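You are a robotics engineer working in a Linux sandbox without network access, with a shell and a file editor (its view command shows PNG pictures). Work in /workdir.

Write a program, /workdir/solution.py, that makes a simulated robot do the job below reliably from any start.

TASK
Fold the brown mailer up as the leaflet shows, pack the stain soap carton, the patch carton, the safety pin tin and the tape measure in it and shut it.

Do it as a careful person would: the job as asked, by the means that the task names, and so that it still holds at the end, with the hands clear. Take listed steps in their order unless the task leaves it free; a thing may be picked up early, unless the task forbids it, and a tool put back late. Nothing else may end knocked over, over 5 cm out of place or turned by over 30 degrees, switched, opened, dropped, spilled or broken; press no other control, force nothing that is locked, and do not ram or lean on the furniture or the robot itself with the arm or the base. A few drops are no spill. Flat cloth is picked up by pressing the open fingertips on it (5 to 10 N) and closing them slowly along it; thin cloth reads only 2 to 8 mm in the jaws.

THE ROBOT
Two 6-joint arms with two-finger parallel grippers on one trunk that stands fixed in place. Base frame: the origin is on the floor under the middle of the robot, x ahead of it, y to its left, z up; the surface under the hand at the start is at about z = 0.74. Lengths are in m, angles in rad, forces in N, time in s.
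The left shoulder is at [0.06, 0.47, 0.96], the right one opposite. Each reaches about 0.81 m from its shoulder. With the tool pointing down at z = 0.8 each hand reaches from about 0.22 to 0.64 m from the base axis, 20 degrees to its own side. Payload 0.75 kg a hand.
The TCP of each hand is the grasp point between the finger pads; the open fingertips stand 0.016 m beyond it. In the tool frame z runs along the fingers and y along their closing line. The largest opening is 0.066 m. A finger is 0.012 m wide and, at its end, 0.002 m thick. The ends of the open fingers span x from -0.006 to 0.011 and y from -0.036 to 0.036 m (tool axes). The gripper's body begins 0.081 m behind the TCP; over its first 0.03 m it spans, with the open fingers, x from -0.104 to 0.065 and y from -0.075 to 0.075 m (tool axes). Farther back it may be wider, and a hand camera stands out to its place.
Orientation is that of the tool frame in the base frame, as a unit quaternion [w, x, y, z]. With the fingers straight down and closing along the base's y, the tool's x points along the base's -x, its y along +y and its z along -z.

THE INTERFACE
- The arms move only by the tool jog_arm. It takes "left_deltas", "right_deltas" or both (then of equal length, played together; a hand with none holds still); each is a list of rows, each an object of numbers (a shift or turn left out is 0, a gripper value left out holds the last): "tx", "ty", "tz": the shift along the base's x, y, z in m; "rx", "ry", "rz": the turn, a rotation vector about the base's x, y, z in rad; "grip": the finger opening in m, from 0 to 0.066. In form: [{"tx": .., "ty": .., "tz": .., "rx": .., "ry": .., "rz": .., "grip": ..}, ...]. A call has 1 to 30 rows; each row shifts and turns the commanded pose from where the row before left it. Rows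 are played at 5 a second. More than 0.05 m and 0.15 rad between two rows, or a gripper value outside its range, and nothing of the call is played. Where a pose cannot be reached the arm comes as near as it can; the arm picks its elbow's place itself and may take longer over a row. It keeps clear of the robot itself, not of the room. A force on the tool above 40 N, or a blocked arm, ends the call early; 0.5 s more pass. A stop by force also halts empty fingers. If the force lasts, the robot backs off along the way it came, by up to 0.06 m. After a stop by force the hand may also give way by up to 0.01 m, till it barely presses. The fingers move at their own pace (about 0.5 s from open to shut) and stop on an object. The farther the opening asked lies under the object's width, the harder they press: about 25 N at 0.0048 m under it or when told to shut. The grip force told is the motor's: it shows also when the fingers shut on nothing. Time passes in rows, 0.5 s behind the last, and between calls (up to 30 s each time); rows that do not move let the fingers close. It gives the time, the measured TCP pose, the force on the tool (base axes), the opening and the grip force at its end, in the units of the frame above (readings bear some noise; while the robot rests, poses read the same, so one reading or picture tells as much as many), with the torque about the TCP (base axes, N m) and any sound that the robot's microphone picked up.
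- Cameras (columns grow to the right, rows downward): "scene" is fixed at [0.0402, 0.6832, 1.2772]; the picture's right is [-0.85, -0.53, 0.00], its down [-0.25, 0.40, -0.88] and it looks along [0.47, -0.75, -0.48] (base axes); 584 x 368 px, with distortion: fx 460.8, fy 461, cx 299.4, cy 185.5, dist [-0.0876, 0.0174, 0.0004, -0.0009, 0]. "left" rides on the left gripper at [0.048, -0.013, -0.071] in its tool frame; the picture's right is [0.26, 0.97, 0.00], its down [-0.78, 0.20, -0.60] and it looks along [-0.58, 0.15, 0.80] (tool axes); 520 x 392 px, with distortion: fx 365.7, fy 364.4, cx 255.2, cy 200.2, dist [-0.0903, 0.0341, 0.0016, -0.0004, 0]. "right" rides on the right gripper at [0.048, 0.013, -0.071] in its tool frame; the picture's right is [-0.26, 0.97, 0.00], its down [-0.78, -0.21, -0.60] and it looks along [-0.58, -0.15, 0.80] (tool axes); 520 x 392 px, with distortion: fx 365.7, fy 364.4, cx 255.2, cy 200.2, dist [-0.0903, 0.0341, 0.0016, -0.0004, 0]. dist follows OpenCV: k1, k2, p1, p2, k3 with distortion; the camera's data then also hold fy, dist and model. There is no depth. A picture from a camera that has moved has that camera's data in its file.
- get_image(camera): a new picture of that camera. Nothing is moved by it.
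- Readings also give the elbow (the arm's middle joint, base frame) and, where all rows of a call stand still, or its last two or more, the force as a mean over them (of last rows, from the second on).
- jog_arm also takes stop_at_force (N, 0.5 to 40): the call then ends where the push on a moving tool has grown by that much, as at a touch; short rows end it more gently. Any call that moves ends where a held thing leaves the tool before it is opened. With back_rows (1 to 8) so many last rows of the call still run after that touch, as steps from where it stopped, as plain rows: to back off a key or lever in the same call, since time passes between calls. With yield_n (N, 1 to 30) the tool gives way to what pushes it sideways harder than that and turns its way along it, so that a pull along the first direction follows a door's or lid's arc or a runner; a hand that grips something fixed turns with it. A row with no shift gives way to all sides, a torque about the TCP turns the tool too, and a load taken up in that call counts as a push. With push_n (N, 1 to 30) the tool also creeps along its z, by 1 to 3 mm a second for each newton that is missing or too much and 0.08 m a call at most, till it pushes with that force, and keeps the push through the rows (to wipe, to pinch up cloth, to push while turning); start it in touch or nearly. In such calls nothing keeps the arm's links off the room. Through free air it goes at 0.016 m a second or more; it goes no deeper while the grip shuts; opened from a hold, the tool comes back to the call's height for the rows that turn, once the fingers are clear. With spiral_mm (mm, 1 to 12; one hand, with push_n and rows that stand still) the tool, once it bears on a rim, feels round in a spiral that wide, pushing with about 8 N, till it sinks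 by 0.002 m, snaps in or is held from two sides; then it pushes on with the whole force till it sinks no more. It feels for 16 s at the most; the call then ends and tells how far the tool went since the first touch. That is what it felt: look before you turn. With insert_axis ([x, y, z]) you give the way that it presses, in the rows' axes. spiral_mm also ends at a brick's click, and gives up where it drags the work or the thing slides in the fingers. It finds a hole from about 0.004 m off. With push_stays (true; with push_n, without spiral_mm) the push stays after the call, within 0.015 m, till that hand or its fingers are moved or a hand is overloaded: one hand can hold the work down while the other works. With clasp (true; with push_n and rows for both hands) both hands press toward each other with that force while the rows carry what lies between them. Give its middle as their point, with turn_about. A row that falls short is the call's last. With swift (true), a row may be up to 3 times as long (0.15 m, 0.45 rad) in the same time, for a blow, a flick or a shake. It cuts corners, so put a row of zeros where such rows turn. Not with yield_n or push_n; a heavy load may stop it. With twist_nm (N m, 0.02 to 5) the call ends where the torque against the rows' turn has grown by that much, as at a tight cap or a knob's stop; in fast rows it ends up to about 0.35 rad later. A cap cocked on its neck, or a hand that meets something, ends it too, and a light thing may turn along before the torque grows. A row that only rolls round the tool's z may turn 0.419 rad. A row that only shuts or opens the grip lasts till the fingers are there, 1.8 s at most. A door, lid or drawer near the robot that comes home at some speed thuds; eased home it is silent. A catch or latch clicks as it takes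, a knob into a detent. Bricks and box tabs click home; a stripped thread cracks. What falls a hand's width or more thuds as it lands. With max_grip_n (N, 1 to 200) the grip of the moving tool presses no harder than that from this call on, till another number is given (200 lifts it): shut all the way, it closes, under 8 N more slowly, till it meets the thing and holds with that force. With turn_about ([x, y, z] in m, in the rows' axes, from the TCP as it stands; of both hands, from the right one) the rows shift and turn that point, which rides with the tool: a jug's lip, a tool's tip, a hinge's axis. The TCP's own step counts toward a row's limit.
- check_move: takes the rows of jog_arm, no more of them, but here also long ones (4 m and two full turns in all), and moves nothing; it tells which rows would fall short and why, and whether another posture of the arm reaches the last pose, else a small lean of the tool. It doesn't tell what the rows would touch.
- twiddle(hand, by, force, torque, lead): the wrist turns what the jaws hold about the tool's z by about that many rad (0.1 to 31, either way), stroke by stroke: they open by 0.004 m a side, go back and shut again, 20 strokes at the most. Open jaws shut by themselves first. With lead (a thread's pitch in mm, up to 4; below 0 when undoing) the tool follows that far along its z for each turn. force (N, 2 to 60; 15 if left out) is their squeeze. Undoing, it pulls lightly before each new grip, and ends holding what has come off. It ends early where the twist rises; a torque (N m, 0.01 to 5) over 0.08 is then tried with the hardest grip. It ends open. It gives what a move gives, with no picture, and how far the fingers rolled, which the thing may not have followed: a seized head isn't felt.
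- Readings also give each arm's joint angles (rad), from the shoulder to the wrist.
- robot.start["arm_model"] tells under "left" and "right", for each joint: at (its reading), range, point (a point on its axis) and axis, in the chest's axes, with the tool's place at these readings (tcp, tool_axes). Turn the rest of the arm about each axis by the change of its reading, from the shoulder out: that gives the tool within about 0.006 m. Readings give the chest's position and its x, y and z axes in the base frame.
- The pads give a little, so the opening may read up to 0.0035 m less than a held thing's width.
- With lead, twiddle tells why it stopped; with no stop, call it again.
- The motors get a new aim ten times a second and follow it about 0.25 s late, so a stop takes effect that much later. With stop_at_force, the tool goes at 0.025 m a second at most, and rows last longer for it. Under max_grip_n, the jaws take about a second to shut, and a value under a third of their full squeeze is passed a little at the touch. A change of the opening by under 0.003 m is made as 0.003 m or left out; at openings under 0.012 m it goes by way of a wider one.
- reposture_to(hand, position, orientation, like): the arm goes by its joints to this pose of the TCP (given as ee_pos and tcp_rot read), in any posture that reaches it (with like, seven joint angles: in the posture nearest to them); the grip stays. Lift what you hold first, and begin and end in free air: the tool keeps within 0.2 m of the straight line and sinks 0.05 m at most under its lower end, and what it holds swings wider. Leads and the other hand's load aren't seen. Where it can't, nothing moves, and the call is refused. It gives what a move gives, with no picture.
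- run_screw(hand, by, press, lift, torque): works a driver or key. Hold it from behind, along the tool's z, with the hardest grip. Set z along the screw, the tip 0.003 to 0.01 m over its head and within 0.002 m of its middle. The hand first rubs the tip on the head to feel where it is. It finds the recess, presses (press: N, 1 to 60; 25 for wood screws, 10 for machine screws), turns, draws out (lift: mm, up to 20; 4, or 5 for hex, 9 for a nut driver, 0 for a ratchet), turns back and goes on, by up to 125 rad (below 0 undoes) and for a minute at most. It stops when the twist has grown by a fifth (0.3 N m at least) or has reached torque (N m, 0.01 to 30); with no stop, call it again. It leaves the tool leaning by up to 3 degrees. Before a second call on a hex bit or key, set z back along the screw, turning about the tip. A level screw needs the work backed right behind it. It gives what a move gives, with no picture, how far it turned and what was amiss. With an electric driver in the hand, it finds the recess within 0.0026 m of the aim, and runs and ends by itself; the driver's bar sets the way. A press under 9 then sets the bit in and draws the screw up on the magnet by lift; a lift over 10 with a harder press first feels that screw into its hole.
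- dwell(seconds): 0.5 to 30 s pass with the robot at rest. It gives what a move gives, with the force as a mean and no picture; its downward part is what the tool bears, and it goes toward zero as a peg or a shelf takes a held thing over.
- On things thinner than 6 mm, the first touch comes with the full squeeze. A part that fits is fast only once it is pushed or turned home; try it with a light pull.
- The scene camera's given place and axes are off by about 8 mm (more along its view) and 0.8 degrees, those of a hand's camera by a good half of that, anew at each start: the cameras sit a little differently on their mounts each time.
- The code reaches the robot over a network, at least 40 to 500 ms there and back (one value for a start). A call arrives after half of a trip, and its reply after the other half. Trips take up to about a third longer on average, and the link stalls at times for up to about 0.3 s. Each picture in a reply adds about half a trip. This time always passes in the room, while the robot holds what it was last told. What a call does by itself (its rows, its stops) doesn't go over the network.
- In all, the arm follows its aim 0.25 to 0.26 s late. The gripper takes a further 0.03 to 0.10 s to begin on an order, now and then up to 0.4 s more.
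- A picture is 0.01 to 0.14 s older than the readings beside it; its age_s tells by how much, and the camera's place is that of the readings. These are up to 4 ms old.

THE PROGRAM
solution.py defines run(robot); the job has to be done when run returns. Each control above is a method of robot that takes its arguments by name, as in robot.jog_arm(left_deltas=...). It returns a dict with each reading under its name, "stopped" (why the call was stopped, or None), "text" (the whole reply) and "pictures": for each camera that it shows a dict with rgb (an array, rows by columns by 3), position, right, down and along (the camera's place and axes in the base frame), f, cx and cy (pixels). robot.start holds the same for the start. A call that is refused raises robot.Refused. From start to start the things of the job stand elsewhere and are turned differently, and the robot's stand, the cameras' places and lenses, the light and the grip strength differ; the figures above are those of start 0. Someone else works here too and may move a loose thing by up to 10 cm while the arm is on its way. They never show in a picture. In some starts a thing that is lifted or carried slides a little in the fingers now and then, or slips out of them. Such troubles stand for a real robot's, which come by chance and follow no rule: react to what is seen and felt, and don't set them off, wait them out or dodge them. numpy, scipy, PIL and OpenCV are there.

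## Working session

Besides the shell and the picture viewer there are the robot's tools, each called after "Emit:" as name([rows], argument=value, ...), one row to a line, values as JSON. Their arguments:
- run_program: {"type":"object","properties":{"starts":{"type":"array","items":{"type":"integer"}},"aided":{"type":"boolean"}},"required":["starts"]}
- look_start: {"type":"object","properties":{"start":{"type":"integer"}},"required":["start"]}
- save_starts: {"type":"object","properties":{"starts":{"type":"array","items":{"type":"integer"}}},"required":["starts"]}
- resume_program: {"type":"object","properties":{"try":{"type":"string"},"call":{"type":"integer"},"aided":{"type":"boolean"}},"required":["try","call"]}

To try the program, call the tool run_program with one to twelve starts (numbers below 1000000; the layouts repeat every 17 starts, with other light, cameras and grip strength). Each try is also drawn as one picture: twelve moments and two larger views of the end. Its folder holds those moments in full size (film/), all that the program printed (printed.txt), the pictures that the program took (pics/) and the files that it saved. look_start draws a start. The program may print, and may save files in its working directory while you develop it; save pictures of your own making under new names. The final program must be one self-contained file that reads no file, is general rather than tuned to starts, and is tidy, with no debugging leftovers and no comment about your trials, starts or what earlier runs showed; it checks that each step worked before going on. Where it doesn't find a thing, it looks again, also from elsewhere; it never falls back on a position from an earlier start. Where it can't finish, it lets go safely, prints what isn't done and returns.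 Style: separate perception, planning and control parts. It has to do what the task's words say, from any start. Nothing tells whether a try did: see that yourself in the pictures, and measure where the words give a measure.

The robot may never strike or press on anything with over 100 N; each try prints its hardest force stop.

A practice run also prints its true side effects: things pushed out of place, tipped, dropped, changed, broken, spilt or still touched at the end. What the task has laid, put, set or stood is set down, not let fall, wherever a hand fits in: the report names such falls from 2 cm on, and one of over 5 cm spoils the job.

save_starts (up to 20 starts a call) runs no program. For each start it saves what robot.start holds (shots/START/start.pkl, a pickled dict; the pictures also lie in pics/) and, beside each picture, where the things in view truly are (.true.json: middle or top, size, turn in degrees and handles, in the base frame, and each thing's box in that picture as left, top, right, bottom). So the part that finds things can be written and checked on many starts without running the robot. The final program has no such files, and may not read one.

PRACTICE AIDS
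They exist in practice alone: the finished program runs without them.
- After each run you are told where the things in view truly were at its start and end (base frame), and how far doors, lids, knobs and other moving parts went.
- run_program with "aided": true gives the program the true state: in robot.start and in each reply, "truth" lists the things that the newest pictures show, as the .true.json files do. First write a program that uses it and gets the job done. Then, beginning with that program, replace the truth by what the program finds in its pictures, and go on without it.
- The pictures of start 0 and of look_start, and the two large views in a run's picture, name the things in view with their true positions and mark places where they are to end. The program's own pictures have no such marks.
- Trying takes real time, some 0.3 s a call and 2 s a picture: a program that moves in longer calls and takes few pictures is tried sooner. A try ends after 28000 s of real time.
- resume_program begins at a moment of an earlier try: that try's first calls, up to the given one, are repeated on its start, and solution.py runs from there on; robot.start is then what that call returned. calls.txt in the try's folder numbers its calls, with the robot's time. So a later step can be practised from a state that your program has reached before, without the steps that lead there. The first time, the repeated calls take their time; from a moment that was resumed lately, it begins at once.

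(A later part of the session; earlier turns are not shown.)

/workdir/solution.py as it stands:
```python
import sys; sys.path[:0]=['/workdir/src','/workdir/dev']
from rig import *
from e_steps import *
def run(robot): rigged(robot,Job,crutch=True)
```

```bash
cd /workdir && cat src/d_skills.py dev/rig.py
```

```text
from c_control import *


# =====================================================================================================
# Planning, first part: skills that are told in the mailer's frame.
# =====================================================================================================

OPEN = 66.0

# Camera place (x, y, height), the spot on the blank that it looks at (u, v), and the heading of the picture's down.
CALIBRATION_VIEWS = {
    "left": [(340, 70, 240, 20, 60, 0), (310, 180, 170, 20, 0, -90), (280, 350, 300, 40, -60, -105), (330, 100, 230, 100, 60, -135),
             (240, 100, 290, 80, -20, -150), (430, 140, 220, 40, 60, -120), (510, 80, 210, 180, -120, -120),
             (290, 310, 190, 140, 40, 60), (270, 40, 210, 20, -100, 0), (510, 230, 320, 160, 100, 90), (460, 30, 230, 40, 100, 105)],
    "right": [(390, -210, 260, 180, -80, -15), (330, -360, 210, 120, -100, 105), (260, -340, 260, 140, 0, 120),
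              (260, -370, 230, 100, 0, 75), (270, -550, 190, 120, 20, -60), (280, -310, 270, 20, 80, -90),
              (510, -210, 320, 180, 80, -90), (500, -240, 240, 40, 80, -105), (470, -540, 180, 60, 100, -180),
              (270, -550, 280, 0, -40, -150), (280, -490, 350, 140, 40, -165)],
}


class Skills:
    def __init__(self, robot):
        self.hands = Hands(robot)
        self.eyes = Eyes(robot, self.hands.arms)
        self.mailer, self.doubts, self.holds = Mailer(310, -170, 0), np.ones(3 + len(CREASES)), {}

    def move(self, aims, **options):
        return self.hands.move(aims, **options)

    # ----- looking

    @staticmethod
    def viewpoint(hand, place, target, down=None):
        """The aim that puts a hand's camera at a place, looking at a target."""
        offset, slant = camera_mount(hand)
        axes = tool_axes(target - place, heading(bearing(target - place) if down is None else down)) @ slant.T
        return Aim(place - axes @ offset, axes, grip=OPEN, by_joints=True)

    def park(self, hand, away=400):
        return self.viewpoint(hand, self.mailer.origin + (-40, SIDE[hand] * away, 300), self.mailer.at(20, SIDE[hand] * 40, 20))

    def calibrate(self):
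        """Finds the flat blank, and learns from many pictures of it where the arms and cameras really are."""
        for attempt in range(3):
            views = [self.eyes.view(camera, (10, 1 if camera == "scene" else 3)) for camera in CAMERAS]
            self.mailer = search_table(views, Mailer(310, -170, 0), 175 + 70 * attempt, 45)
            sightings = {hand: [] for hand in HANDS}
            for pair in zip(*CALIBRATION_VIEWS.values()):
                aims = {hand: self.viewpoint(hand, np.array([x, y, TABLE + z]), self.mailer.at(u, v), down)
                        for hand, (x, y, z, u, v, down) in zip(HANDS, pair)}
                aims = {hand: [aim] for hand, aim in aims.items() if self.hands[hand].reaches(aim)}
                if aims:
                    self.move(aims, free=aims)
                for hand in aims:
                    sightings[hand].append(self.eyes.sighting(hand, self.mailer))
            self.move({hand: [self.park(hand)] for hand in HANDS}, free=HANDS)
            blank = self.eyes.calibrate(sightings, self.mailer)
            if blank:
                self.mailer = blank
                return
        raise Trouble("the flat mailer was not found")

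    def expect(self, folds, doubt=8):
        self.mailer = self.mailer.but(folds)
        for name in folds:
            self.doubts[3 + CREASES.index(name)] = doubt

    def look(self, drift=3):
        """Brings the mailer's state up to date. It may have drifted by some mm, or somebody may have moved it."""
        views = [self.eyes.view(camera, (2.5, 0.8) if camera in self.holds else (1.5, 0.2) if camera == "scene" else (0.7, 0.2)) for camera in CAMERAS]
        doubts = np.hypot(self.doubts, np.r_[drift, drift, drift / 2, np.full(len(CREASES), 1.0)])
        self.mailer, self.doubts, agreed = track_mailer(views, self.mailer, doubts)
        return agreed

    def approach(self, hand, way):
        """Goes a way that ends short of the mailer, and again if a look from there shows the mailer elsewhere."""
        for _ in range(3):
            aims = way()
            self.move({hand: aims}, free=[hand])
            self.look()
            if np.linalg.norm(way()[-1].place - aims[-1].place) < 12:
                return

    # ----- poses

    def tool(self, lean, toward, closing=None):
        """Tool axes that point down, leaning toward a heading in the mailer's frame."""
        yaw = self.mailer.yaw
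        closing = toward + 90 if closing is None else closing
        return tool_axes(sin(lean) * heading(yaw + toward) - cos(lean) * UP, heading(yaw + closing))

    def in_reach(self, hand, aims):
        """The first of the aims at which the arm is not stretched out, or else the last."""
        for aim in aims:
            if self.hands[hand].stretch(aim) < 582 and self.hands[hand].reaches(aim):
                break
        return aim

    def rise(self, hand, height, grip=None):
        """The aim straight above the hand, with its fingertips at a height over the table."""
        place, axes = self.hands[hand].pose(self.hands[hand].goal)
        place = place + axes @ fingertip()
        return Aim(np.r_[place[:2], max(place[2], TABLE + height)], axes, fingertip(), grip)

    def over(self, hand, u, v, w):
        return Aim(self.mailer.at(u, v, w), self.tool(0, 0), fingertip(), by_joints=True)

    # ----- holding the mailer down

    def hold_way(self, hand, u, v, toward, lean=0, opening=50, over=60, closing=None, w=CARD):
        """The way to a spot just over the place where two fingertips are to hold the mailer down."""
        place = self.mailer.at(u, v, w)
        axes = self.in_reach(hand, (Aim(place, self.tool(more, toward, closing), fingertip()) for more in range(lean + 1, 60, 2))).axes
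        self.holds[hand] = place, axes
        return [Aim(place - over / -axes[2, 2] * axes[:, 2], axes, fingertip(), opening, by_joints=True),
                Aim(place + 14 * UP, axes, fingertip(), pace=30)]

    def pressing(self, hand, force=15, push=np.zeros(3), pace=8):
        place, axes = self.holds[hand]
        return Aim(place, axes, fingertip(), push=push - force * UP, pace=pace)

    def press_way(self, hand, force=18):
        return [self.pressing(hand, 0), self.pressing(hand, force)]

    def unhold_way(self, hand, height=60):
        place, axes = self.holds.pop(hand)
        return [Aim(place + 10 * UP, axes, fingertip(), pace=10), Aim(place - height / -axes[2, 2] * axes[:, 2], axes, fingertip())]

    def drag(self, u, v, x, y, yaw):
        """The right fingertips press on the mailer and slide it towards a new place."""
        self.move({"right": self.hold_way("right", u, v, 45, opening=OPEN, closing=90) + self.press_way("right", 8)})
        (place, axes), start = self.holds["right"], self.mailer
        self.mailer = Mailer(x, y, yaw, start.folds)
        self.holds["right"] = self.mailer.at(u, v, CARD), self.mailer.axes @ start.axes.T @ axes
        self.move({"right": [self.pressing("right", 8, 4 * unit(self.holds["right"][0] - place), 15), self.pressing("right", 8)]})
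        self.move({"right": self.unhold_way("right", 100)}, free=["right"])
        self.look(25)

    # ----- getting a flat flap off the table

    def pry_aim(self, panel, edge, side, span, finger, tilt, opening, grip=None, up=0, force=0, heel=None, **how):
        out = self.mailer.along(0, side)
        heel = self.mailer.on(panel, *edge, CARD) - span * out if heel is None else heel
        axes = turn(cross(out, UP) * tilt * DEG) @ tool_axes(-UP, finger * out)
        return Aim(heel + up * UP, axes, fingertip(opening, -finger), grip, -force * UP, **how)

    def pry(self, panel, edge, span):
        """Gets a flat side flap off the table. Its crease keeps it there afterwards."""
        dip, gap = 0.0, 3.0
        for _ in range(5):
            step, hover = self.pry_once(panel, edge, span, gap, dip)
            if self.mailer.folds[panel] > 11:
                return
            if step < CARD / 2:
                gap += 2.5
            else:
                dip += 0.5 if hover > 0.5 else -0.5
        raise Trouble(f"the {panel} did not come off the table")

    def pry_once(self, panel, edge, span, gap, dip, angle=45, force=14):
        """One right fingertip (the heel) presses at the flap's crease, the other (the toe) feels for the table and
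        squeezes the flap's edge, and the hand tilts. Gives the step down to the table and the toe's height over it."""
        arm, side, wide = self.hands["right"], np.sign(edge[1]), min(span + gap, OPEN)
        span, heel = wide - gap, None

        def aim(*where, **how):
            return self.pry_aim(panel, edge, side, span, side, *where, heel=heel, **how)

        self.expect({panel: 0}, 2)
        self.approach("right", lambda: [aim(1, wide, wide, 75, by_joints=True)])
        self.move({"right": [aim(1, wide, up=10, pace=30), aim(1, wide, pace=6), aim(1, wide, force=force)]}, max_grip_n=8)
        heel = arm.where(fingertip(wide, -side))
        self.move({"right": [Aim(heel + self.mailer.along(0, side * wide, -CARD), aim(-6, wide).axes, fingertip(wide, side),
                                 push=-force * UP, twist=0.06, leaning=True)]})
        table = arm.where(fingertip(wide, side))[2]
        step = heel[2] - table
        level = -dip - step / wide / DEG
        self.move({"right": [aim(level, wide, force=force, twist=0.04, leaning=True), aim(level, wide, force=force, leaning=True),
                             aim(level, span - 1, span - 16, force=force, leaning=True)]}, wait=0.8)
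        caught = arm.opening
        heel, hover = arm.where(fingertip(caught, -side)), arm.where(fingertip(caught, side))[2] - table
        self.move({"right": [aim(2, caught, force=force, twist=0.04, leaning=True), aim(angle, caught, force=force, twist=0.11)]}, wait=0.2)
        held = arm.opening > span - 12
        self.move({"right": [aim(0.6 * angle, caught, force=3), aim(0.6 * angle, OPEN, OPEN, 1), Grip(OPEN)]})
        self.move({"right": [aim(0.6 * angle, OPEN, up=8), aim(0.6 * angle, OPEN, up=60)]}, free=["right"], max_grip_n=200)
        self.expect({panel: 0.55 * (angle - 9.5) * held})
        self.look(5)
        return step, hover
import sys; sys.path[:0]=['/workdir/src','/workdir/dev']
from view import *
import copy,traceback,json,time
import d_skills,b_perception
TP=np.load('/workdir/dev/true_poses.npy')*[1e3,1e3,1/DEG]
BOARDS=[(415,190),(315,290),(365,240),(315,190),(365,140),(365,140),(365,140),(315,140),(415,190),(315,190),(365,90),(365,140),(315,190),(315,290),(365,140),(315,190),(365,140)]
OFFS={'stain soap carton':(-62,42),'patch carton':(60,-42),'safety pin tin':(-62,-42),'tape measure':(62,42)}
def layout_goods(n): return {k:(np.r_[np.add(BOARDS[n],o),748.],0.) for k,o in OFFS.items()}
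def item_pts(name,place,yaw):
    l,w,h=GOODS[name]; return place+np.array([(a*l/2,b*w/2,h) for a in np.linspace(-1,1,9) for b in np.linspace(-1,1,7) if 'carton' in name or a*a+b*b<=1.05])@turn(UP*yaw*DEG).T
class Dry:
    def __init__(s,n=0): s.n=n; s.start=pickle.load(open(f'/workdir/shots/{n}/start.pkl','rb')); s.time=0
    def jog_arm(s,**k):
        s.time+=0.9+0.2*max(len(v) for n,v in k.items() if 'deltas' in n); r={'text':'click','stopped':None,'time':s.time}
        for h,a in s.job.hands.arms.items():
            p,R=a.chain.pose(a.goal); q=a.goal; x,y,z,w=Rotation.from_matrix(R).as_quat(); g=[w_['grip'] for w_ in k.get(h+'_deltas',[]) if 'grip' in w_]
            r.update({h+'_ee_pos':p/1e3,h+'_tcp_rot':[w,x,y,z],h+'_joint angles':[q[0],q[1],0,*q[2:]],h+'_wrist_force':-a.push,h+'_opening':g[-1] if g else a.opening/1e3,h+'_grasp_force':0,h+'_moment':[0,0,0]})
        return r
    def get_image(s,camera): s.time+=0.3; return {'pictures':s.start['pictures']}
TRACE={h:[] for h in HANDS}
_rows_to=Arm.rows_to
def rows_to(a,place,axes,grip):
    r=_rows_to(a,place,axes,grip)
    if grip is not None: a.asked=grip
    TRACE[a.hand]+=[(*a.pose(a.goal),max(getattr(a,'asked',66),3))]*len(r); return r
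def swept(m,job,k,n0):
    n=max(len(v) for q,v in k.items() if 'deltas' in q); worst={}; T={}
    for h in HANDS: T[h]=TRACE[h][:n]; del TRACE[h][:n]
    bx_,by_=BOARDS[n0]; foot=bx_+315
    X={'goods':np.vstack([item_pts(g,*v) for g,v in job.goods.items()]+[[(0,0,0)]]),'leaflet':np.array([(foot+0.45*z,y,740+z) for z in range(0,260,10) for y in range(-400,200,15)])}
    for i in range(n):
        poses={h:T[h][min(i,len(T[h])-1)] if T[h] else (*job.hands[h].pose(),job.hands[h].opening) for h in HANDS}
        for c,d in clearance(m,poses,4,X).items():
            if 'fing' in c and d>-3 and c.split('~')[1] not in('beam','hand','leaflet'): continue
            if c not in worst or d<worst[c][0]: worst[c]=(d,i)
    return ' '.join(f'{c}:{d:.0f}@{i}' for c,(d,i) in worst.items())
def pack_pic(p): return dict(p,rgb=cv2.imencode('.png',p['rgb'],[cv2.IMWRITE_PNG_COMPRESSION,1])[1])
def unpack_pic(p): return dict(p,rgb=cv2.imdecode(p['rgb'],1))
class Rig:
    """logging proxy for the robot"""
    def __init__(s,robot):
        s.robot=robot; s.start=robot.start; s.Refused=getattr(robot,'Refused',Exception); s.log=[{}]; s.raw=s.true=None; s.marks={}; s.dry=isinstance(robot,Dry); s.shown=None; s.time=0; s.items={}; s.gauge=None; s.out=open('/dev/null' if s.dry else 'trace.txt','w'); s.seen=set(); s.job=None
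    def say(s,*a): print(*a,file=sys.stdout if s.dry else s.out,flush=True)
    def bind(s,job,run=None,mark=None):
        s.job=job
        if s.dry: s.robot.job=job
        if run:
            s.log=load(run); s.marks=s.log[0]['marks']; n,state,(s.raw,s.gauge,s.items)=s.marks[mark]; s.log=[{k:v for k,v in e.items() if k!='picture'} for e in s.log[:n+1]]
            for k,v in copy.deepcopy(state).items():
                if k=='arms':
                    for h,a in v.items(): job.hands[h].__dict__.update(a)
                elif k=='eyes': job.eyes.__dict__.update(v)
                else: setattr(job,k,v)
        s.take(s.start)
    def mine(s,p): return p if s.gauge is None else s.gauge[1].at(*s.gauge[0].local(p))
    def take(s,r):
        if 'truth' in r:
            s.raw=true_mailer(r['truth'],s.raw)
            if s.raw: s.seen|=s.raw.listed
            for t in r['truth']:
                if 'mailer' not in t['name']: s.items[t['name']]=t
        if s.raw: s.true=Mailer(*s.mine(s.raw.origin)[:2],s.raw.yaw+(s.gauge[1].yaw-s.gauge[0].yaw if s.gauge else 0),s.raw.folds); s.true.tilt=s.raw.tilt
    def goods(s): return {n:(s.mine(np.array(t['centre'])*1e3-UP*t['size'][2]*500),(t['yaw']+(s.gauge[1].yaw-s.gauge[0].yaw)+45)%90-45) for n,t in s.items.items() if n in GOODS and 'centre' in t}
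    def mark(s,name):
        j=s.job; state={k:v for k,v in j.__dict__.items() if k not in('hands','eyes','rig') and not callable(v)}; state['arms']={h:a.__dict__ for h,a in j.hands.arms.items()}
        state['eyes']={k:v for k,v in j.eyes.__dict__.items() if k not in('arms','robot','report') and not callable(v)}
        s.marks[name]=(len(s.log)-1,copy.deepcopy(state),(s.raw,s.gauge,dict(s.items))); s.say(f'== {name}: call {len(s.log)-1} t={s.time:.0f}',mstr(j.mailer))
    def where(s): return [f.name for f in traceback.extract_stack() if f.filename.split('/')[-1] in('d_skills.py','e_steps.py','solution.py') and f.name not in('move','look','approach','see_goods')][-1][:11]
    def jog_arm(s,**k):
        j=s.job; sweep=swept(j.mailer,j,k,s.robot.n) if s.dry else ''
        r=s.robot.jog_arm(**k); s.take(r); s.time=r["time"]; m=j.mailer; out=[]
        for a in j.hands.arms.values(): a.read(r)
        s.log.append(dict(mailer=copy.deepcopy(s.true or m),poses={h:(*a.pose(),a.opening) for h,a in j.hands.arms.items()},time=r['time'],text=r['text'],cmd={h:(a.command,a.goal.copy(),a.q.copy()) for h,a in j.hands.arms.items()}))
        full=max(len(v) for q,v in k.items() if 'deltas' in q)==30
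        for h,a in j.hands.arms.items():
            if h+'_deltas' in k or (h in j.holds and np.linalg.norm(a.pose()[0]-a.pose(a.goal)[0])>7):
                p,R=a.pose(); g=a.pose(a.goal)[0]; f=lambda v:','.join('%.0f'%x for x in v)
                out.append(f'{h[0].upper()} {f(m.local(p+R@fingertip()))}'+('' if s.dry else ('' if full else f' e{f((p-g)@m.axes)}')+f' F{f(a.force@m.axes)}')+f' o{a.opening:.0f}'+(f' g{a.squeeze:.0f}' if 1<a.squeeze<20 else ''))
        snd=[l for l in r['text'].split('\n') if 'heard' in l]
        if sweep or not s.dry: s.say(len(s.log)-1,s.where(),' | '.join(out),sweep,*snd,(r['stopped'] or '')[:110])
        return r
    def get_image(s,camera):
        r=s.robot.get_image(camera=camera); s.take(r); j=s.job
        s.log.append(dict({k:v for k,v in s.log[-1].items() if k in('poses','mailer','cmd')},picture=None if s.dry else pack_pic(r['pictures'][camera]),camera=camera,where=s.where(),arms={h:(a.q.copy(),a.opening) for h,a in j.hands.arms.items()},holds=list(j.holds),goods=s.goods() if s.gauge else None))
        if s.true: s.log[-1]['mailer']=copy.deepcopy(s.true)
        return r
    def save(s):
        s.log[0]={'marks':s.marks}; pickle.dump(s.log,open('/tmp/dry.pkl' if s.dry else 'log.pkl','wb'))
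def dstr(m,true,seen,lim=(1.5,0.8,2.5)):
    d=m.state-true.state; s=('d%.0f,%.0f,%.1f '%tuple(d[:3]) if np.abs(d[:2]).max()>lim[0] or abs(d[2])>lim[1] else '')
    return s+' '.join(f'd{short(k)}={x:.0f}' for k,x in zip(CREASES,d[3:]) if k in seen and abs(x)>lim[2])
def rigged(robot,Job,run=None,mark=None,until=None,crutch=False,script=None):
    rig=Rig(robot); job=Job(rig); rig.bind(job,run,mark); job.rig=rig; track=b_perception.track_mailer
    def tracked(views,prior,doubts):
        if rig.dry: return prior,doubts/2,(500,1.)
        m,d,ag=track(views,prior,doubts); seen,rig.seen=rig.seen,set(); e=rig.log[-1]; e.update(look=(prior,doubts,m,d,ag,seen)); note=''
        if rig.true:
            note=dstr(m,rig.true,seen)
            if crutch and dstr(m,rig.true,seen,(3,1.5,6)):
                note+=' CRUTCH'; m=Mailer(*rig.true.state[:3],m.folds|{k:rig.true.folds[k] for k in seen})
        rig.say(len(rig.log)-1,'  look',mstr(m,old=rig.shown),'[%d %.2f]'%ag,note); rig.shown=m
        return m,d,ag
    d_skills.track_mailer=tracked
    if not hasattr(job,'see_goods') or rig.dry:
        def see_goods(*a,**k):
            if rig.dry: return job.goods or ({} if job.lane else layout_goods(robot.n))
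            rig.get_image('left'); return {n:v for n,v in rig.goods().items() if job.lane is None or n in job.goods}
        job.see_goods=see_goods
    if rig.dry:
        once=job.pry_once; job.pry_once=lambda p,*a:(once(p,*a),job.expect({p:20}))[0]
        Arm.rows_to=rows_to; job.eyes.sighting=lambda *a:None; job.eyes.calibrate=lambda *a:Mailer(*TP[robot.n]); job.eyes.view=lambda *a:None; d_skills.search_table=lambda *a:Mailer(*TP[robot.n])
    try:
        stages=list(job.stages()); names=[f.__name__ for f in stages]
        if script: script(job,rig)
        else:
          for f in stages[names.index(mark)+1 if mark else 0:names.index(until)+1 if until else None]:
            f()
            if f.__name__=='calibrate' and rig.raw:
                t=TP[np.argmin(np.abs(TP-rig.raw.state[:3]).sum(1))]; t=t if np.abs(t-rig.raw.state[:3]).max()<2 else rig.raw.state[:3]
                rig.gauge=Mailer(*t),copy.deepcopy(job.mailer); rig.take({}); rig.say('gauge',job.mailer.state[:3]-t,'cost %.0f'%job.eyes.report.cost)
            rig.mark(f.__name__)
        print('done')
    except Exception: print('call',len(rig.log)-1,rig.where() if False else '',traceback.format_exc()[-(1500 if rig.dry else 300):])
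    finally: rig.save()
```

```bash
cd /workdir && cat src/b_perception.py
```

```text
from a_geometry import *


# =====================================================================================================
# Perception: models of the mailer, the fingers and the goods are laid over the pictures' edges.
# =====================================================================================================

CARD_WARMTH, CARD_REDNESS = 0.45, 0.185
COARSE = 4
CAMERAS = ("scene", "left", "right")


def blurred(image, width):
    return cv2.GaussianBlur(image, (0, 0), width)


def sample(image, pixels):
    pixels = np.atleast_2d(pixels.astype("f4").T).T.reshape(len(pixels), -1, 2)
    return cv2.remap(image, pixels, None, cv2.INTER_LINEAR, borderValue=np.nan).squeeze()


def tints(rgb):
    """log(red / blue) and log(red / green), which hardly change with the light's strength."""
    logs = np.log(rgb + 2)
    return logs[..., 0] - logs[..., 2], logs[..., 0] - logs[..., 1]


def white_balance(picture):
    """The gains that make the table grey, from a picture that shows mostly table and card."""
    rgb = blurred(picture["rgb"].astype("f4"), 2)[::4, ::4]
    warmth, redness = tints(rgb[rgb.mean(2) > 80])
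    casts = np.arange(-0.25, 0.21, 0.01)
    cast = max(casts, key=lambda cast: sum(np.exp(-((warmth - cast - step) / 0.04) ** 2).sum() for step in (0, CARD_WARMTH)))
    card = warmth - cast > CARD_WARMTH / 2
    near = np.abs(warmth - cast - CARD_WARMTH * card) < 0.06
    return np.exp([0, np.median((redness - CARD_REDNESS * card)[near]), cast]).astype("f4")


class View:
    """A picture without its lens's distortion, with the camera's place and axes (right, down, along)."""

    def __init__(self, picture, gains, place, axes, doubt):
        self.focal, self.centre = np.array([picture["f"], picture.get("fy", picture["f"])]), np.array([picture["cx"], picture["cy"]])
        lens = np.vstack([np.c_[np.diag(self.focal), self.centre], UP])
        self.rgb = blurred(cv2.undistort(picture["rgb"], lens, np.array(picture.get("dist", np.zeros(5)))).astype("f4") * gains, 0.8)
        self.place, self.axes, self.doubt = place, axes, np.repeat([doubt[0], doubt[1] * DEG], 3)
        self.shape = self.rgb.shape[:2]
        warmth, redness = tints(blurred(self.rgb, 0.8))
        off = np.hypot((warmth - np.clip(warmth, CARD_WARMTH, 0.62)) / 0.2, (redness - 0.42 * warmth) / 0.075)
        self.card = np.clip(3 - 3 * off, -1, 1)
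        self.card[(self.rgb.max(2) < 62) & (self.card < 0.5)] = 0
        self.hidden = np.zeros(self.shape, "f4")
        self.hide([])

    def hide(self, parts):
        """Leaves out what may be covered by these convex parts of the robot."""
        for corners in parts:
            if ((corners - self.place) @ self.axes[:, 2]).min() > 0:
                cv2.fillConvexPoly(self.hidden, cv2.convexHull(self.pixels(corners).astype("i4")), 1)
        self.hidden = cv2.dilate(self.hidden, np.ones((5, 5), "u1"))
        self.evidence = cv2.resize(self.card * (1 - self.hidden), None, fx=1 / COARSE, fy=1 / COARSE, interpolation=cv2.INTER_AREA)

    def nudged(self, nudge):
        view = copy.copy(self)
        view.place, view.axes = self.place + nudge[:3], turn(nudge[3:]) @ self.axes
        return view

    def pixels(self, points):
        seen = (points - self.place) @ self.axes
        return self.centre + self.focal * seen[..., :2] / np.maximum(seen[..., 2:], 12)

    def silhouette(self, polygons, shrink=1):
        mask = np.zeros((self.shape[0] // shrink, self.shape[1] // shrink), "u1")
        corners = np.round(16 * ((self.pixels(np.vstack(polygons)) + 0.5) / shrink - 0.5)).astype("i4")
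        for polygon in np.split(corners, np.cumsum([len(polygon) for polygon in polygons[:-1]])):
            cv2.fillPoly(mask, [polygon], 1, shift=4)
        return mask

    def across(self, points, tangents, outward):
        """For points on edges: their pixels, the edges' outward normals there, and how many pixels they
        move along those for each mm in space."""
        pixels = self.pixels(points)
        slopes = np.stack([self.pixels(points + step) - pixels for step in np.eye(3) / 10], 1) * 10
        along = np.einsum("ni,nij->nj", tangents, slopes)
        normals = along[:, ::-1] * (1, -1) / (np.linalg.norm(along, axis=1, keepdims=True) + 1e-9)
        slopes = np.einsum("nij,nj->ni", slopes, normals)
        sign = np.sign((slopes * outward).sum(1, keepdims=True))
        return pixels, sign * normals, sign * slopes

    def edge_offsets(self, signal, pixels, normals, reach, inside=None):
        """How far along each normal the signal falls most steeply; NaN where it doesn't fall."""
        steps = np.arange(-reach - 3, reach + 3.1, 0.5)
        lines = pixels[:, None] + steps[:, None] * normals[:, None]
        values = sample(signal, lines).reshape(len(pixels), -1)
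        falls = (values[:, 4:-8] - values[:, 8:-4]) / (values[:, 2:-10] + 25)
        merit = falls * (1 - 0.4 * np.abs(steps[6:-6]) / reach)
        if inside is not None:
            within = sample(inside, lines).reshape(len(pixels), -1)
            merit *= (within[:, :-12] > 0.2) & (within[:, 12:] < 0.1) & (sample(self.hidden, lines[:, 6:-6]).reshape(len(pixels), -1) < 0.5)
        best = np.clip(np.nan_to_num(merit).argmax(1), 1, merit.shape[1] - 2)
        before, peak, after = np.take_along_axis(values[:, 4:-8] - values[:, 8:-4], best[:, None] + (-1, 0, 1), 1).T
        offsets = steps[6:-6][best] + np.clip(0.25 * (before - after) / np.minimum(before - 2 * peak + after, -1e-6), -0.5, 0.5)
        return np.where(merit[np.arange(len(best)), best] > 0.08, offsets, np.nan)


def climb(score, start, steps, rounds=3):
    """Pattern search for the best score, with steps that are halved from round to round."""
    best, top = np.array(start, float), score(start)
    for moves in np.diag(steps)[np.nonzero(steps)] / 2.0 ** np.arange(rounds)[:, None, None]:
        for _ in range(12):
            before = top
            for move in np.r_[moves, -moves]:
                value = score(best + move)
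                if value > top:
                    best, top = best + move, value
            if top == before:
                break
    return best


def refine(views, measure, reaches, start=(), prior=(), doubts=()):
    """Robust Gauss-Newton for a model's state and a nudge of each camera. measure(view, state, reach) gives
    edge points, their offsets and slopes, and the offsets' columns for the state."""
    size, state = len(start), np.r_[start, np.zeros(6 * len(views))]
    prior, weights = np.r_[prior, state[size:]], np.concatenate([doubts] + [view.doubt for view in views]) ** -2.0
    for reach in reaches:
        matrix, vector = np.diag(weights), weights * (prior - state)
        for first, view in zip(range(size, len(state), 6), views):
            view = view.nudged(state[first:first + 6])
            points, offsets, slopes, columns = measure(view, state[:size], reach)
            rows = np.zeros((len(points), len(state)))
            rows[:, :size], rows[:, first:first + 6] = columns, -np.c_[slopes, np.cross(points - view.place, slopes)]
            rows, offsets = rows[np.isfinite(offsets)], offsets[np.isfinite(offsets)]
            trust = 0.4 / (1 + (offsets / (0.3 * reach)) ** 2)
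            matrix, vector = matrix + rows.T @ (trust[:, None] * rows), vector + rows.T @ (trust * offsets)
        state = state + np.linalg.solve(matrix, vector)
    return state[:size], state[size:].reshape(-1, 6), np.linalg.inv(matrix)


# ----- the mailer

def rim_samples():
    """Points along both edges of each panel's rim, with the edge's direction and its two faces' normals."""
    rows, panels = [], []
    for index, (_, _, _, outline) in enumerate(PANELS.values()):
        sense = np.sign(cv2.contourArea(outline.astype("f4"), True))
        for a, b in zip(outline, np.roll(outline, -1, 0)):
            count, along = int(np.linalg.norm(b - a) / 5), unit(np.r_[b - a, 0])
            for share in (np.arange(count) + 0.5) / max(count, 1):
                rows += [((*(a + share * (b - a)), w), along, sense * cross(along, UP), face * UP) for w, face in ((0, -1), (CARD, 1))]
                panels += [index, index]
    return np.array(rows), np.array(panels)


def swung_by(panel):
    return [] if panel == "base" else [panel] + swung_by(PANELS[panel][0])


RIM, RIM_PANEL = rim_samples()
SWUNG = np.array([[crease in swung_by(panel) for crease in CREASES] for panel in PANELS])


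def faces(frames, levels=(CARD / 2,)):
    return [PANELS[name][3] @ axes[:, :2].T + origin + w * axes[:, 2] for name, (axes, origin) in frames.items() for w in levels]


def overlap(views, polygons):
    """How much more card than other things the views show where the polygons would be."""
    return sum(view.evidence[view.silhouette(polygons, COARSE) > 0].sum() for view in views)


def mailer_edges(view, state, reach):
    """The measure for the mailer: its outline against whatever is not card."""
    mailer = Mailer.of(state)
    frames = mailer.frames()
    axes, origins = (np.array(some) for some in zip(*frames.values()))
    points, tangents, rim, face = np.einsum("nij,nkj->kni", axes[RIM_PANEL], RIM)
    points = points + origins[RIM_PANEL]
    sight = view.place - points
    pixels, normals, slopes = view.across(points, tangents, rim + face)
    covered = view.silhouette(faces(frames, (0, CARD))) + view.hidden
    clear = (sample(covered, pixels + 2.2 * normals) < 0.3) & (sample(covered, pixels + 4 * normals) < 0.3)
    clear &= ((sight * rim).sum(1) * (sight * face).sum(1) < 0) & (sight @ view.axes[:, 2] < -40)
    clear &= np.linalg.norm(np.cross(sight, tangents), axis=1) > 0.25 * np.linalg.norm(sight, axis=1)
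    clear &= sample(np.abs(view.card), pixels - 3 * normals) > 0.1
    if not clear.any():
        return np.zeros((0, 3)), np.zeros(0), np.zeros((0, 3)), np.zeros((0, len(state)))
    points, slopes = points[clear], slopes[clear]
    offsets = view.edge_offsets(view.rgb[..., 0] - view.rgb[..., 2], pixels[clear], normals[clear], reach, view.card)
    hinges = np.array([(frames[name][0] @ PANELS[name][2], frames[name][0] @ PANELS[name][1] + frames[name][1]) for name in CREASES])
    moments = np.cross(points, slopes)
    swings = moments @ hinges[:, 0].T + slopes @ np.cross(hinges[:, 1], hinges[:, 0]).T
    yaw = moments[:, 2] + slopes @ cross(mailer.origin, UP)
    return points, offsets, slopes, np.c_[slopes[:, :2], DEG * yaw, DEG * swings * SWUNG[RIM_PANEL[clear]]]


def agreement(views, nudges, state):
    """How many points of the mailer's outline should show in the views, and the share of them that does."""
    offsets = np.concatenate([mailer_edges(view.nudged(nudge), state, 3)[1] for view, nudge in zip(views, nudges)])
    return len(offsets), np.sum(np.abs(offsets) < 1.5) / max(len(offsets), 1)


def search_table(views, mailer, reach, swing):
    """The best place and turn for the mailer, as it is folded, within a reach and a swing of where it was."""
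    polygons = faces(Mailer(0, 0, 0, mailer.folds).frames())
    corners, cuts = np.vstack(polygons), np.cumsum([len(polygon) for polygon in polygons[:-1]])

    def score(pose):
        return overlap(views, np.split(corners @ turn(UP * pose[2] * DEG).T + (*pose[:2], 0), cuts))
    shifts = np.linspace(-reach, reach, 2 * round(reach / 35) + 1)
    poses = sorted(mailer.state[:3] + block(shifts, shifts, np.linspace(-swing, swing, 2 * round(swing / 15) + 1)), key=score)
    return Mailer(*max((climb(score, pose, (16, 16, 8), 4) for pose in poses[-4:]), key=score), mailer.folds)


def fit_mailer(views, mailer, doubts):
    """The mailer's state that suits both the views and what was expected, its doubts, and the agreement."""
    def score(state):
        return overlap(views, faces(Mailer.of(state).frames())) - 4 * (((state - mailer.state) / doubts) ** 2).sum()
    state = mailer.state
    for index in 3 + np.nonzero(doubts[3:] > 4)[0]:
        state = max(state + np.outer(np.linspace(-3, 3, 13), np.eye(len(state))[index] * doubts[index]), key=score)
    state = climb(score, state, doubts * (doubts > 2.5), 2)
    state, nudges, spread = refine(views, mailer_edges, (12, 12, 8, 8, 5, 5, 3, 3, 2.5), state, mailer.state, doubts)
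    return Mailer.of(state), np.sqrt(np.diag(spread)[:len(state)]), agreement(views, nudges, state)


def track_mailer(views, mailer, doubts):
    """As fit_mailer, but where the outline doesn't agree, the mailer is also looked for round about."""
    found = fit_mailer(views, mailer, doubts)
    if found[2][1] < 0.6:
        other = fit_mailer(views, search_table(views, mailer, 105, 30), np.r_[8, 8, 4, doubts[3:]])
        if other[2][1] > found[2][1] + 0.1 and np.prod(other[2]) > np.prod(found[2]):
            return other
    return found


# ----- calibration

def camera_mount(hand, errors=np.zeros(6)):
    s = SIDE[hand]
    axes = Rotation.from_euler("ZYZ", (165.12 * s, 36.63, -90), degrees=True).as_matrix()
    return np.array([48.0, -12.7 * s, -70.7]) + errors[:3], turn(errors[3:]) @ axes


def stated_pose(picture):
    return 1000 * np.array(picture["position"]), Rotation.from_matrix(np.c_[picture["right"], picture["down"], picture["along"]]).as_matrix()


def locate_camera(view, mailer):
    """Where a camera really is, going by the flat blank: the view from there, the pose's spread, and the agreement."""
    polygons = faces(mailer.frames())
    swing = climb(lambda swing: overlap([view.nudged(np.r_[0, 0, 0, swing])], polygons), np.zeros(3), np.full(3, 2 * DEG))
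    view = view.nudged(np.r_[0, 0, 0, swing])

    def measure(view, _, reach):
        *found, columns = mailer_edges(view, mailer.state, reach)
        return *found, columns[:, :0]
    _, nudges, spread = refine([view], measure, (14, 14, 14, 8, 8, 5, 5, 3, 3, 2, 2))
    return view.nudged(nudges[0]), spread, agreement([view], nudges, mailer.state)


def locate_fingers(hand, pictures, gains):
    """The errors of a hand camera's mount and their spread, from the outline of the wide open fingers."""
    typical = np.percentile([picture["rgb"] for picture in pictures], 70, axis=0).astype("u1")
    view = View(pictures[0] | {"rgb": typical}, gains, *camera_mount(hand), (4, 0.4))
    edges = [((8.1, 35.4, 16), (0.208, 0.408, -1), (1, 0, 0), np.linspace(3, 30, 8)),
             ((8.1, 33, 16), (-1, 0, 0), (0, -1, 0.5), np.linspace(2, 8, 6)),
             ((-1.7, 33, 16), (-0.35, 0.094, -1), (-1, -1, 0), np.linspace(3, 45, 10))]
    points, tangents, outward = np.array([np.array([np.add(corner, step * np.array(along)), along, out]) * (1, side, 1)
                                          for side in (-1, 1) for corner, along, out, steps in edges for step in steps]).transpose(1, 0, 2)
    grey = view.rgb.mean(2)
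    darkness, logs = grey.max() - grey, np.log(grey + 5)

    def contrast(shift):
        pixels, normals, _ = view.nudged(np.r_[shift, 0, 0, 0]).across(points, tangents, outward)
        return np.nansum(np.minimum(sample(logs, pixels + 5 * normals) - sample(logs, pixels - 5 * normals), 0.6))

    def measure(view, _, reach):
        pixels, normals, slopes = view.across(points, tangents, outward)
        return points, view.edge_offsets(darkness, pixels, normals, reach), slopes, np.zeros((len(points), 0))
    shift = np.r_[max(block(*[np.arange(-12, 13, 2)] * 3), key=contrast), 0, 0, 0]
    _, nudges, spread = refine([view.nudged(shift)], measure, (9, 9, 5, 5, 3, 3))
    return shift + nudges[0], spread


class Eyes:
    """The three cameras, placed by the arms' readings and by what the calibration found."""
    BEAM = [block((60, BEAM_FRONT), (y, y + 80), (790, BEAM_TOP)) for y in range(-560, 500, 80)]
    ARM_DOUBTS = np.r_[DEG * np.array([1.5, 1.5, 1.5, 3, 3, 3]), 8, 8, 8, np.full(3, 0.5 * DEG), DEG * np.array([0, 0.2, 0.2, 1.5, 1.5, 1.5])]

    def __init__(self, robot, arms):
        self.robot, self.arms = robot, arms
        self.gains = {camera: white_balance(picture) for camera, picture in robot.start["pictures"].items()}
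        self.mounts, self.scene = {hand: np.zeros(6) for hand in HANDS}, stated_pose(robot.start["pictures"]["scene"])

    def picture(self, camera):
        return self.robot.get_image(camera=camera)["pictures"][camera]

    def readings(self, hand, picture):
        """The joint readings that belong to a picture."""
        (place, axes), (offset, slant) = stated_pose(picture), camera_mount(hand)
        q = self.arms[hand].chain.joints(place - axes @ slant.T @ offset, axes @ slant.T)
        return self.arms[hand].q if q is None else q

    def camera_pose(self, hand, q, errors, mount):
        (place, axes), (offset, slant) = self.arms[hand].pose(q, errors), camera_mount(hand, mount)
        return place + axes @ offset, axes @ slant

    def view(self, camera, doubt, picture=None):
        picture = picture or self.picture(camera)
        if camera == "scene":
            pose = self.scene
        else:
            pose = self.camera_pose(camera, self.readings(camera, picture), self.arms[camera].errors, self.mounts[camera])
        view, parts = View(picture, self.gains[camera], *pose, doubt), list(self.BEAM)
        for hand, arm in self.arms.items():
            place, axes = arm.pose()
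            parts += [place + corners @ axes.T for corners in hand_parts(arm.opening)[:2 if hand == camera else 6]]
        view.hide(parts)
        return view

    def sighting(self, hand, mailer):
        """A picture of the flat blank from a hand, with the camera's pose that it shows."""
        picture = self.picture(hand)
        return picture, *locate_camera(self.view(hand, (15, 4), picture), mailer)

    def calibrate(self, sightings, mailer):
        """Fits the errors of both arms and their cameras' mounts, and the blank's true place, to the sightings."""
        floor, terms = np.diag(np.repeat([0.5, 0.1 * DEG], 3) ** 2), []
        for hand, some in sightings.items():
            good = [(self.readings(hand, picture), view, np.linalg.cholesky(np.linalg.inv(spread + floor)))
                    for picture, view, spread, (count, share) in some if count > 40 and share > 0.7]
            if len(good) < 5:
                return None
            mount, spread = locate_fingers(hand, [picture for picture, *_ in some], self.gains[hand])
            terms.append((hand, good, mount, np.linalg.cholesky(np.linalg.inv(spread))))
        scales = np.r_[np.tile(np.r_[self.ARM_DOUBTS, 4, 4, 4, np.full(3, 0.4 * DEG)], 2), 50, 50, 10]

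        def residuals(x):
            *errors, shift = np.split(x * scales, [24, 48])
            blank, rows = Mailer(*(mailer.state[:3] + shift)), [x]
            back = mailer.axes @ blank.axes.T
            for (hand, good, mount, weights), error in zip(terms, errors):
                rows.append((error[18:] - mount) @ weights)
                for q, view, weights in good:
                    place, axes = self.camera_pose(hand, q, error[:18], error[18:])
                    rows.append(np.r_[mailer.at(*blank.local(place)) - view.place, turn_of(back @ axes @ view.axes.T)] @ weights)
            return np.concatenate(rows)
        rough = least_squares(residuals, np.zeros(len(scales)), loss="soft_l1", f_scale=2, max_nfev=15)
        self.report = least_squares(residuals, rough.x, loss="cauchy", f_scale=2.5, max_nfev=10)
        *errors, shift = np.split(self.report.x * scales, [24, 48])
        for hand, error in zip(sightings, errors):
            self.arms[hand].errors, self.mounts[hand] = error[:18], error[18:]
        blank = Mailer(*(mailer.state[:3] + shift))
        view = locate_camera(self.view("scene", (10, 1)), blank)[0]
        self.scene = view.place, view.axes
        return blank
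```

```bash
cd /workdir && cat dev/view.py dev/tr.py dev/tipz.py dev/pics.py dev/dry.py dev/dryall.py; python dev/tr.py 63.3:318-360
```

```text
import sys; sys.path[:0]=['/workdir/src','/workdir/dev']
from c_control import *
from scipy.spatial import ConvexHull
from scipy.optimize import least_squares
import pickle,glob,functools
np.set_printoptions(precision=1,suppress=True,linewidth=160)
NAMES={'front wall':'front','back wall':'back','lid':'lid','tuck flap':'tuck'}
for s_ in HANDS:
    for a_,b_ in(('front ear','front ear'),('back ear','back ear'),('outer wall','outer'),('wall top','top'),('inner wall','inner'),('lid wing','wing')): NAMES[f'{s_} {a_}']=f'{s_} {b_}'
def short(n): return n[0].upper() if ' ' not in n else ''.join(w[0] for w in n.split())
CEN={n:np.r_[(p[3].min(0)+p[3].max(0))/2,1.5] for n,p in PANELS.items()}
def true_mailer(truth,old=None):
    folds=dict(old.folds) if old else {}; piv={}; x0=None; tilt=0
    for t in truth:
        if t['name']=='brown mailer': x0=np.array([t['centre'][0]*1e3,t['centre'][1]*1e3,t['yaw']+90]); tilt=t['tilt']
        elif t['name'][13:] in NAMES: n=NAMES[t['name'][13:]]; folds[n]=t['now']; piv[n]=(np.array(t['pivot'])*1e3,np.array(t['axis']),np.array(t['centre'])*1e3)
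    wt=1
    if x0 is None:
        if not old: return None
        x0=np.r_[old.origin[:2],old.yaw]; wt=0.02
    miss=set()
    for n in piv:
        p=PANELS[n][0]
        while p!='base':
            if p not in piv: miss.add(p)
            p=PANELS[p][0]
    miss=sorted(miss); f0=np.array([folds.get(n,0) for n in miss])
    def make(x): return Mailer(*x[:3],folds|dict(zip(miss,x[3:])))
    def fun(x):
        F=make(x).frames(); r=list((x[:3]-x0)*wt)+list((x[3:]-f0)*0.04)
        for n,(p,a,c) in piv.items():
            R,o=F[n]; d=p-o-R@PANELS[n][1]; ax=R@PANELS[n][2]
            r+=list(d-ax*(d@ax))+list(np.cross(ax,a)*50)+list(0.7*(c-o-R@CEN[n]))
        return np.array(r)
    m=make(least_squares(fun,np.r_[x0,f0],max_nfev=10).x); m.tilt=tilt; m.listed=set(piv)|set(miss); return m
def mstr(m,keys=None,old=None):
    s=''
    if old is None or np.abs(m.origin-old.origin).max()>0.9 or abs(m.yaw-old.yaw)>0.4: s='@%.0f,%.0f,%.1f '%(*m.origin[:2],m.yaw)
    if getattr(m,'tilt',0): s+=f'tilt{m.tilt} '
    return s+' '.join(f'{short(k)}={v:.0f}' for k,v in m.folds.items() if abs(v-(old.folds[k] if old else 0))>0.9)
def bx(x,y,z): return np.array([(a,b,c) for a in x for b in y for c in z],float)
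@functools.lru_cache(200)
def parts(op):
    h=op/2; out={}
    for s in(-1,1): out['fing%+d'%s]=np.array([(x,s*(h+y),z) for z,xs,ys in((16,(-1.7,8),(0,2)),(-50,(-26,23),(5,29)),(-75,(-17,17),(4,31))) for x in xs for y in ys])
    out['rail']=bx((-17,17),(-75,75),(-78,-100)); out['body']=bx((-35,25),(-37,37),(-81,-155))
    out['d405']=bx((-104,-58),(-22,22),(-85,-130)); out['mount']=bx((-60,-30),(-22,22),(-110,-145))
    out['cam']=bx((17,62),(-22,22),(-66,-86)); out['wrist']=bx((-25,25),(-30,30),(-155,-230))
    return {k:(v,ConvexHull(v).equations) for k,v in out.items()}
def poly_samples(P,step=5):
    e=[a+(b-a)*t for a,b in zip(P,np.roll(P,-1,0)) for t in np.linspace(0,1,max(2,int(np.linalg.norm(b-a)/2.5)))]
    g=np.stack(np.meshgrid(np.arange(P[:,0].min(),P[:,0].max(),step),np.arange(P[:,1].min(),P[:,1].max(),step)),-1).reshape(-1,2)
    g=[p for p in g if cv2.pointPolygonTest(P.astype('f4'),tuple(map(float,p)),False)>0]
    return np.c_[np.array(e+g),np.full(len(e)+len(g),1.5)]
SAMP={n:poly_samples(p[3]) for n,p in PANELS.items()}
BEAM=np.array([(x,y,z) for x,z in [(180,z) for z in range(790,834,6)]+[(x,833) for x in range(60,180,10)] for y in range(-600,600,6)],float)
def hullpts(V):
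    H=ConvexHull(V); return np.array([V[a]+(V[b]-V[a])*t for s in H.simplices for a,b in zip(s,np.roll(s,1)) for t in np.linspace(0,1,6)])
@functools.lru_cache(200)
def gpts(op): return np.vstack([hullpts(v) for v,_ in parts(op).values()])
def clearance(m,poses,lim=6,extra={}):
    F=m.frames(); W={short(n) if n!='base' else 'base':SAMP[n]@F[n][0].T+F[n][1] for n in PANELS}; out={}
    for h,(p,R,op) in poses.items():
        T=dict(W,beam=BEAM,**extra); op=round(op)
        if h=='left' and 'right' in poses: p2,R2,o2=poses['right']; T['hand']=gpts(round(o2))@R2.T+p2
        for k,(V,E) in parts(op).items():
            z=(V@R.T+p)[:,2].min()-TABLE
            if z<lim and 'fing' not in k: out[f'{h[0]}.{k}~table']=z
        for n,P in T.items():
            Q=(P-p)@R; Q=Q[np.linalg.norm(Q-[0,0,-100],axis=1)<190]
            if len(Q):
                for k,(V,E) in parts(op).items():
                    d=(Q@E[:,:3].T+E[:,3]).max(1).min()-(1.5 if n in W else 0)
                    if d<(lim if n in W or n=='goods' else 3*lim): out[f'{h[0]}.{k}~{n}']=d
    return out
def cstr(c): return ' '.join(f'{k}:{v:.0f}' for k,v in c.items())
def draw(m,poses,az,el,size=(440,380),scale=0.85,centre=None,items=()):
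    fw=-np.array([cos(el)*cos(az),cos(el)*sin(az),sin(el)]); rt=unit(np.cross(fw,UP)) if el<89 else np.array([-sin(az),cos(az),0]); dn=np.cross(fw,rt); A=np.array([rt,dn,fw])
    c=m.at(0,0,70) if centre is None else centre; im=np.full((size[1],size[0],3),235,'u1'); zb=np.full(im.shape[:2],1e9,'f4'); yy,xx=np.mgrid[:size[1],:size[0]]
    def face(P,col,edge=True):
        q=(P-c)@A.T*scale+[size[0]/2,size[1]/2,0]; n=np.cross(q,np.roll(q,-1,0)).sum(0)
        if abs(n[2])<1e-3: return
        mk=np.zeros(im.shape[:2],'u1'); pts=np.round(q[:,:2]*8).astype('i4'); cv2.fillPoly(mk,[pts],1,shift=3)
        if edge: cv2.polylines(mk,[pts],True,2,1,shift=3)
        i=np.nonzero(mk); z=np.clip(q[0,2]-(n[0]*(i[1]-q[0,0])+n[1]*(i[0]-q[0,1]))/n[2],q[:,2].min(),q[:,2].max()); k=z<zb[i]+0.3; i=(i[0][k],i[1][k]); zb[i]=z[k]
        sh=0.55+0.45*abs(unit(n)@unit([0.3,0.6,0.7])); im[i]=np.where((mk[i]==2)[:,None],np.array(col)*0.35,np.array(col)*sh)
    def solid(V,col):
        H=ConvexHull(V)
        for s in H.simplices: face(V[s],col,False)
    solid(bx((100,180),(-600,600),(790,833)),(150,150,150))
    for n,(R,o) in m.frames().items():
        for w,col in((0,(200,140,70)),(3,(240,200,130))): face(np.c_[PANELS[n][3],np.full(len(PANELS[n][3]),w)]@R.T+o,col)
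    for V in items: solid(V,(90,200,90))
    for h,(p,R,op) in poses.items():
        for k,(V,E) in parts(round(op)).items(): solid(V@R.T+p,(np.array((90,120,230) if h=='left' else (230,90,90))*(1 if 'fing' in k else 0.8)))
    return im
def sheet(states,views=((180+20,25),(-90,8)),cols=4,out='/tmp/m.png',**k):
    T=[]
    for lab,m,poses in states:
        for az,el in views:
            im=draw(m,poses,az,el,**k); cv2.putText(im,lab[:60],(4,14),0,0.42,(0,0,0),1); T.append(im)
    T+=[T[0]*0]*(-len(T)%cols); cv2.imwrite(out,np.vstack([np.hstack(T[i:i+cols]) for i in range(0,len(T),cols)])[...,::-1])
def folder(run):
    r,*st=str(run).split('.'); return glob.glob(f'/workdir/runs/{int(r):03d}_'+(f'start{st[0]}' if st else '*'))[0]
def load(run): return pickle.load(open(folder(run)+'/log.pkl','rb'))
if __name__=='__main__':
    L=load(sys.argv[1]); calls=[int(a) for a in sys.argv[2].split(',')]; views=eval(sys.argv[3]) if len(sys.argv)>3 else((200,25),(-90,8))
    st=[(f'{i} '+mstr(L[i]['mailer']).split(' ',1)[1],L[i]['mailer'],L[i]['poses']) for i in calls]
    for i in calls: print(i,cstr(clearance(L[i]['mailer'],L[i]['poses'])))
    sheet(st,views,cols=3 if len(views) in(1,3) else 4,size=(400,340),scale=float(sys.argv[4]) if len(sys.argv)>4 else 0.8)
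import sys; sys.path[:0]=['/workdir/src','/workdir/dev']
from rig import *
run,c=sys.argv[1].split(':'); L=load(run); c0,c1=map(int,c.split('-')); T={int(l.split()[0]):l.rstrip() for l in open(folder(run)+'/trace.txt') if l[0].isdigit()}; old=None
for i in range(c0,min(c1+1,len(L))):
    m=L[i].get('mailer'); s=mstr(m,old=old) if m else ''
    if s.strip(): old=m
    if i in T or s.strip(): print((T[i].split("[")[0][:12]+"["+T[i].split("[")[1] if " look" in T.get(i,"") else T.get(i,str(i)))[:130].strip(),'=>' if s.strip() else '',s)
import sys; sys.path[:0]=['/workdir/src','/workdir/dev']
from rig import *
import re
for a in sys.argv[1:]:
    run,c,h=a.split(':'); L=load(run); c0,c1=map(int,c.split('-')); h={'r':'right','l':'left'}[h]; print(run)
    for i in range(c0,c1+1):
        e=L[i]
        if 'text' not in e: continue
        m=e['mailer']; p,R,o=e['poses'][h]; t=e['text']
        print(i,'t%.1f'%e['time'],*[m.local(p+R@fingertip(o,f)) for f in(-1,1)],'o%.1f'%o,re.findall(h+r'_(?:grasp_force|moment): ?(.*)',t),mstr(m,old=L[i-1]['mailer']))
import sys; sys.path[:0]=['/workdir/src','/workdir/dev']
from rig import *
T=[]
for a in sys.argv[1:]:
    run,c=a.split(':'); L=load(run)
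    for i in map(int,c.split(',')):
        im=cv2.resize(unpack_pic(L[i]['picture'])['rgb'],(440,310),interpolation=cv2.INTER_AREA); cv2.putText(im,f"{run} {i} {L[i]['camera']}",(4,14),0,0.45,(255,0,0),1); T.append(im)
cols=min(3,len(T)); T+=[T[0]*0]*(-len(T)%cols); cv2.imwrite('/tmp/m.png',np.vstack([np.hstack(T[i:i+cols]) for i in range(0,len(T),cols)])[...,::-1])
import sys; sys.path[:0]=['/workdir','/workdir/dev']
from rig import *
from e_steps import Job
n=int(sys.argv[1]); rigged(Dry(n),Job)
if len(sys.argv)>2:
    L=pickle.load(open('/tmp/dry.pkl','rb')); views=eval(sys.argv[3]) if len(sys.argv)>3 else((200,30),(-80,10))
    sheet([(f'{i}',L[i]['mailer'],L[i]['poses']) for i in map(int,sys.argv[2].split(','))],views,cols=4,size=(380,320),scale=0.6)
import subprocess,sys,re,collections
from concurrent.futures import ThreadPoolExecutor
L=[int(a) for a in sys.argv[1:]] or range(17)
def go(n): return subprocess.run(['python3','dev/dry.py',str(n)],capture_output=True,text=True).stdout
hits=collections.defaultdict(dict)
for n,o in zip(L,ThreadPoolExecutor(2).map(go,L)):
    for l in o.split('\n'):
        m=re.match(r'(\d+) (\w+)',l)
        if m:
            for c,d in re.findall(r'([lr]\.\S+~\w+):(-?\d+)@',l):
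                if 'fing' in c and c.split('~')[1] not in('beam','hand','leaflet','goods'): continue
                h=hits[m[2],c]; h[n]=min(h.get(n,99),int(d))
    if not o.strip().endswith('done'): print(n,[l for l in o.split('\n') if l.startswith('==')][-1][:40],re.findall(r'in (\w+)\n',o),o.strip().split('\n')[-1])
    else: print(n,'ok',re.findall(r't=(\d+)',o)[-1],end='; ')
print()
for (w,c),h in hits.items(): print(w,c,(f'ALL {min(h.values())}' if len(h)>len(L)*0.6 else h))
318 => @359,-44,-0.5 F=89 B=91 L=40 lfe=90 lbe=90 lo=90 lt=81 li=98 lw=90 rfe=90 rbe=90 ro=90 rt=81 ri=98 rw=87
320   look @[427 0.96] d-2,-2,0.2 dlw=-3  
321 bend_tuck R -37,-70,183 e1,2,-1 F-2,-3,3 o2  
322 bend_tuck L -142,98,258 F2,-3,0 o44 => lw=87
323 bend_tuck L -42,188,182 e-2,-2,2 F0,-0,0 o44  
326   look @[323 0.97] d-1,-2,0.6 drw=4  
327 bend_tuck L -25,139,133 F-3,2,-0 o66  
328 bend_tuck L -19,100,82 e3,2,0 F-3,4,1 o66 => lw=91
329 bend_tuck L -19,100,67 e3,2,-1 F2,-1,23 o66 => lw=92
330 bend_tuck R -45,-69,138 e-5,3,-1 F-4,1,3 o2 => @358,-43,-0.8 L=42 T=93 lw=91
331 bend_tuck R -62,-119,156 e-1,1,0 F1,2,-5 o30 => L=26 T=50 lw=87 rw=83
334   look @[228 0.98] drw=8 CRUTCH  
335 tuck_in R 11,-21,229 e0,-0,1 F-3,-3,-0 o56  
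338   look @[480 0.98] d-1,-2,0.1  
339 tuck_in R -3,-5,192 e-2,3,-1 F1,-0,2 o56  
340 tuck_in R 7,-4,141 e-3,1,2 F-5,-5,3 o56 g1 => T=115
341 tuck_in R -26,-4,80 e5,1,1 F-1,-2,6 o57 g3 => @357,-44,-1.3 L=68 T=120 lw=88 rw=88
344   look @[402 0.97] d0,-2,0.1 dT=-21 drw=-6 CRUTCH  
345 tuck_in R -32,-5,76 e7,-0,8 F2,-0,21 o66 => B=88 L=87 T=92 lt=83 li=97
346 tuck_in R -41,-6,126 e-2,-1,-2 F1,-0,-3 o66  
347 tuck_in L -36,231,209 F-1,-0,-3 o66 | R -20,-244,218 F3,2,1 o66 => B=88 L=86 T=93
348 tuck_in L -31,243,220 e1,-1,1 F1,0,-2 o66 | R -20,-244,218 e1,2,-2 F2,1,0 o66  
351   look B[983 0.97] dT=-4 dlfe=-6 dlt=-3 CRUTCH  
```

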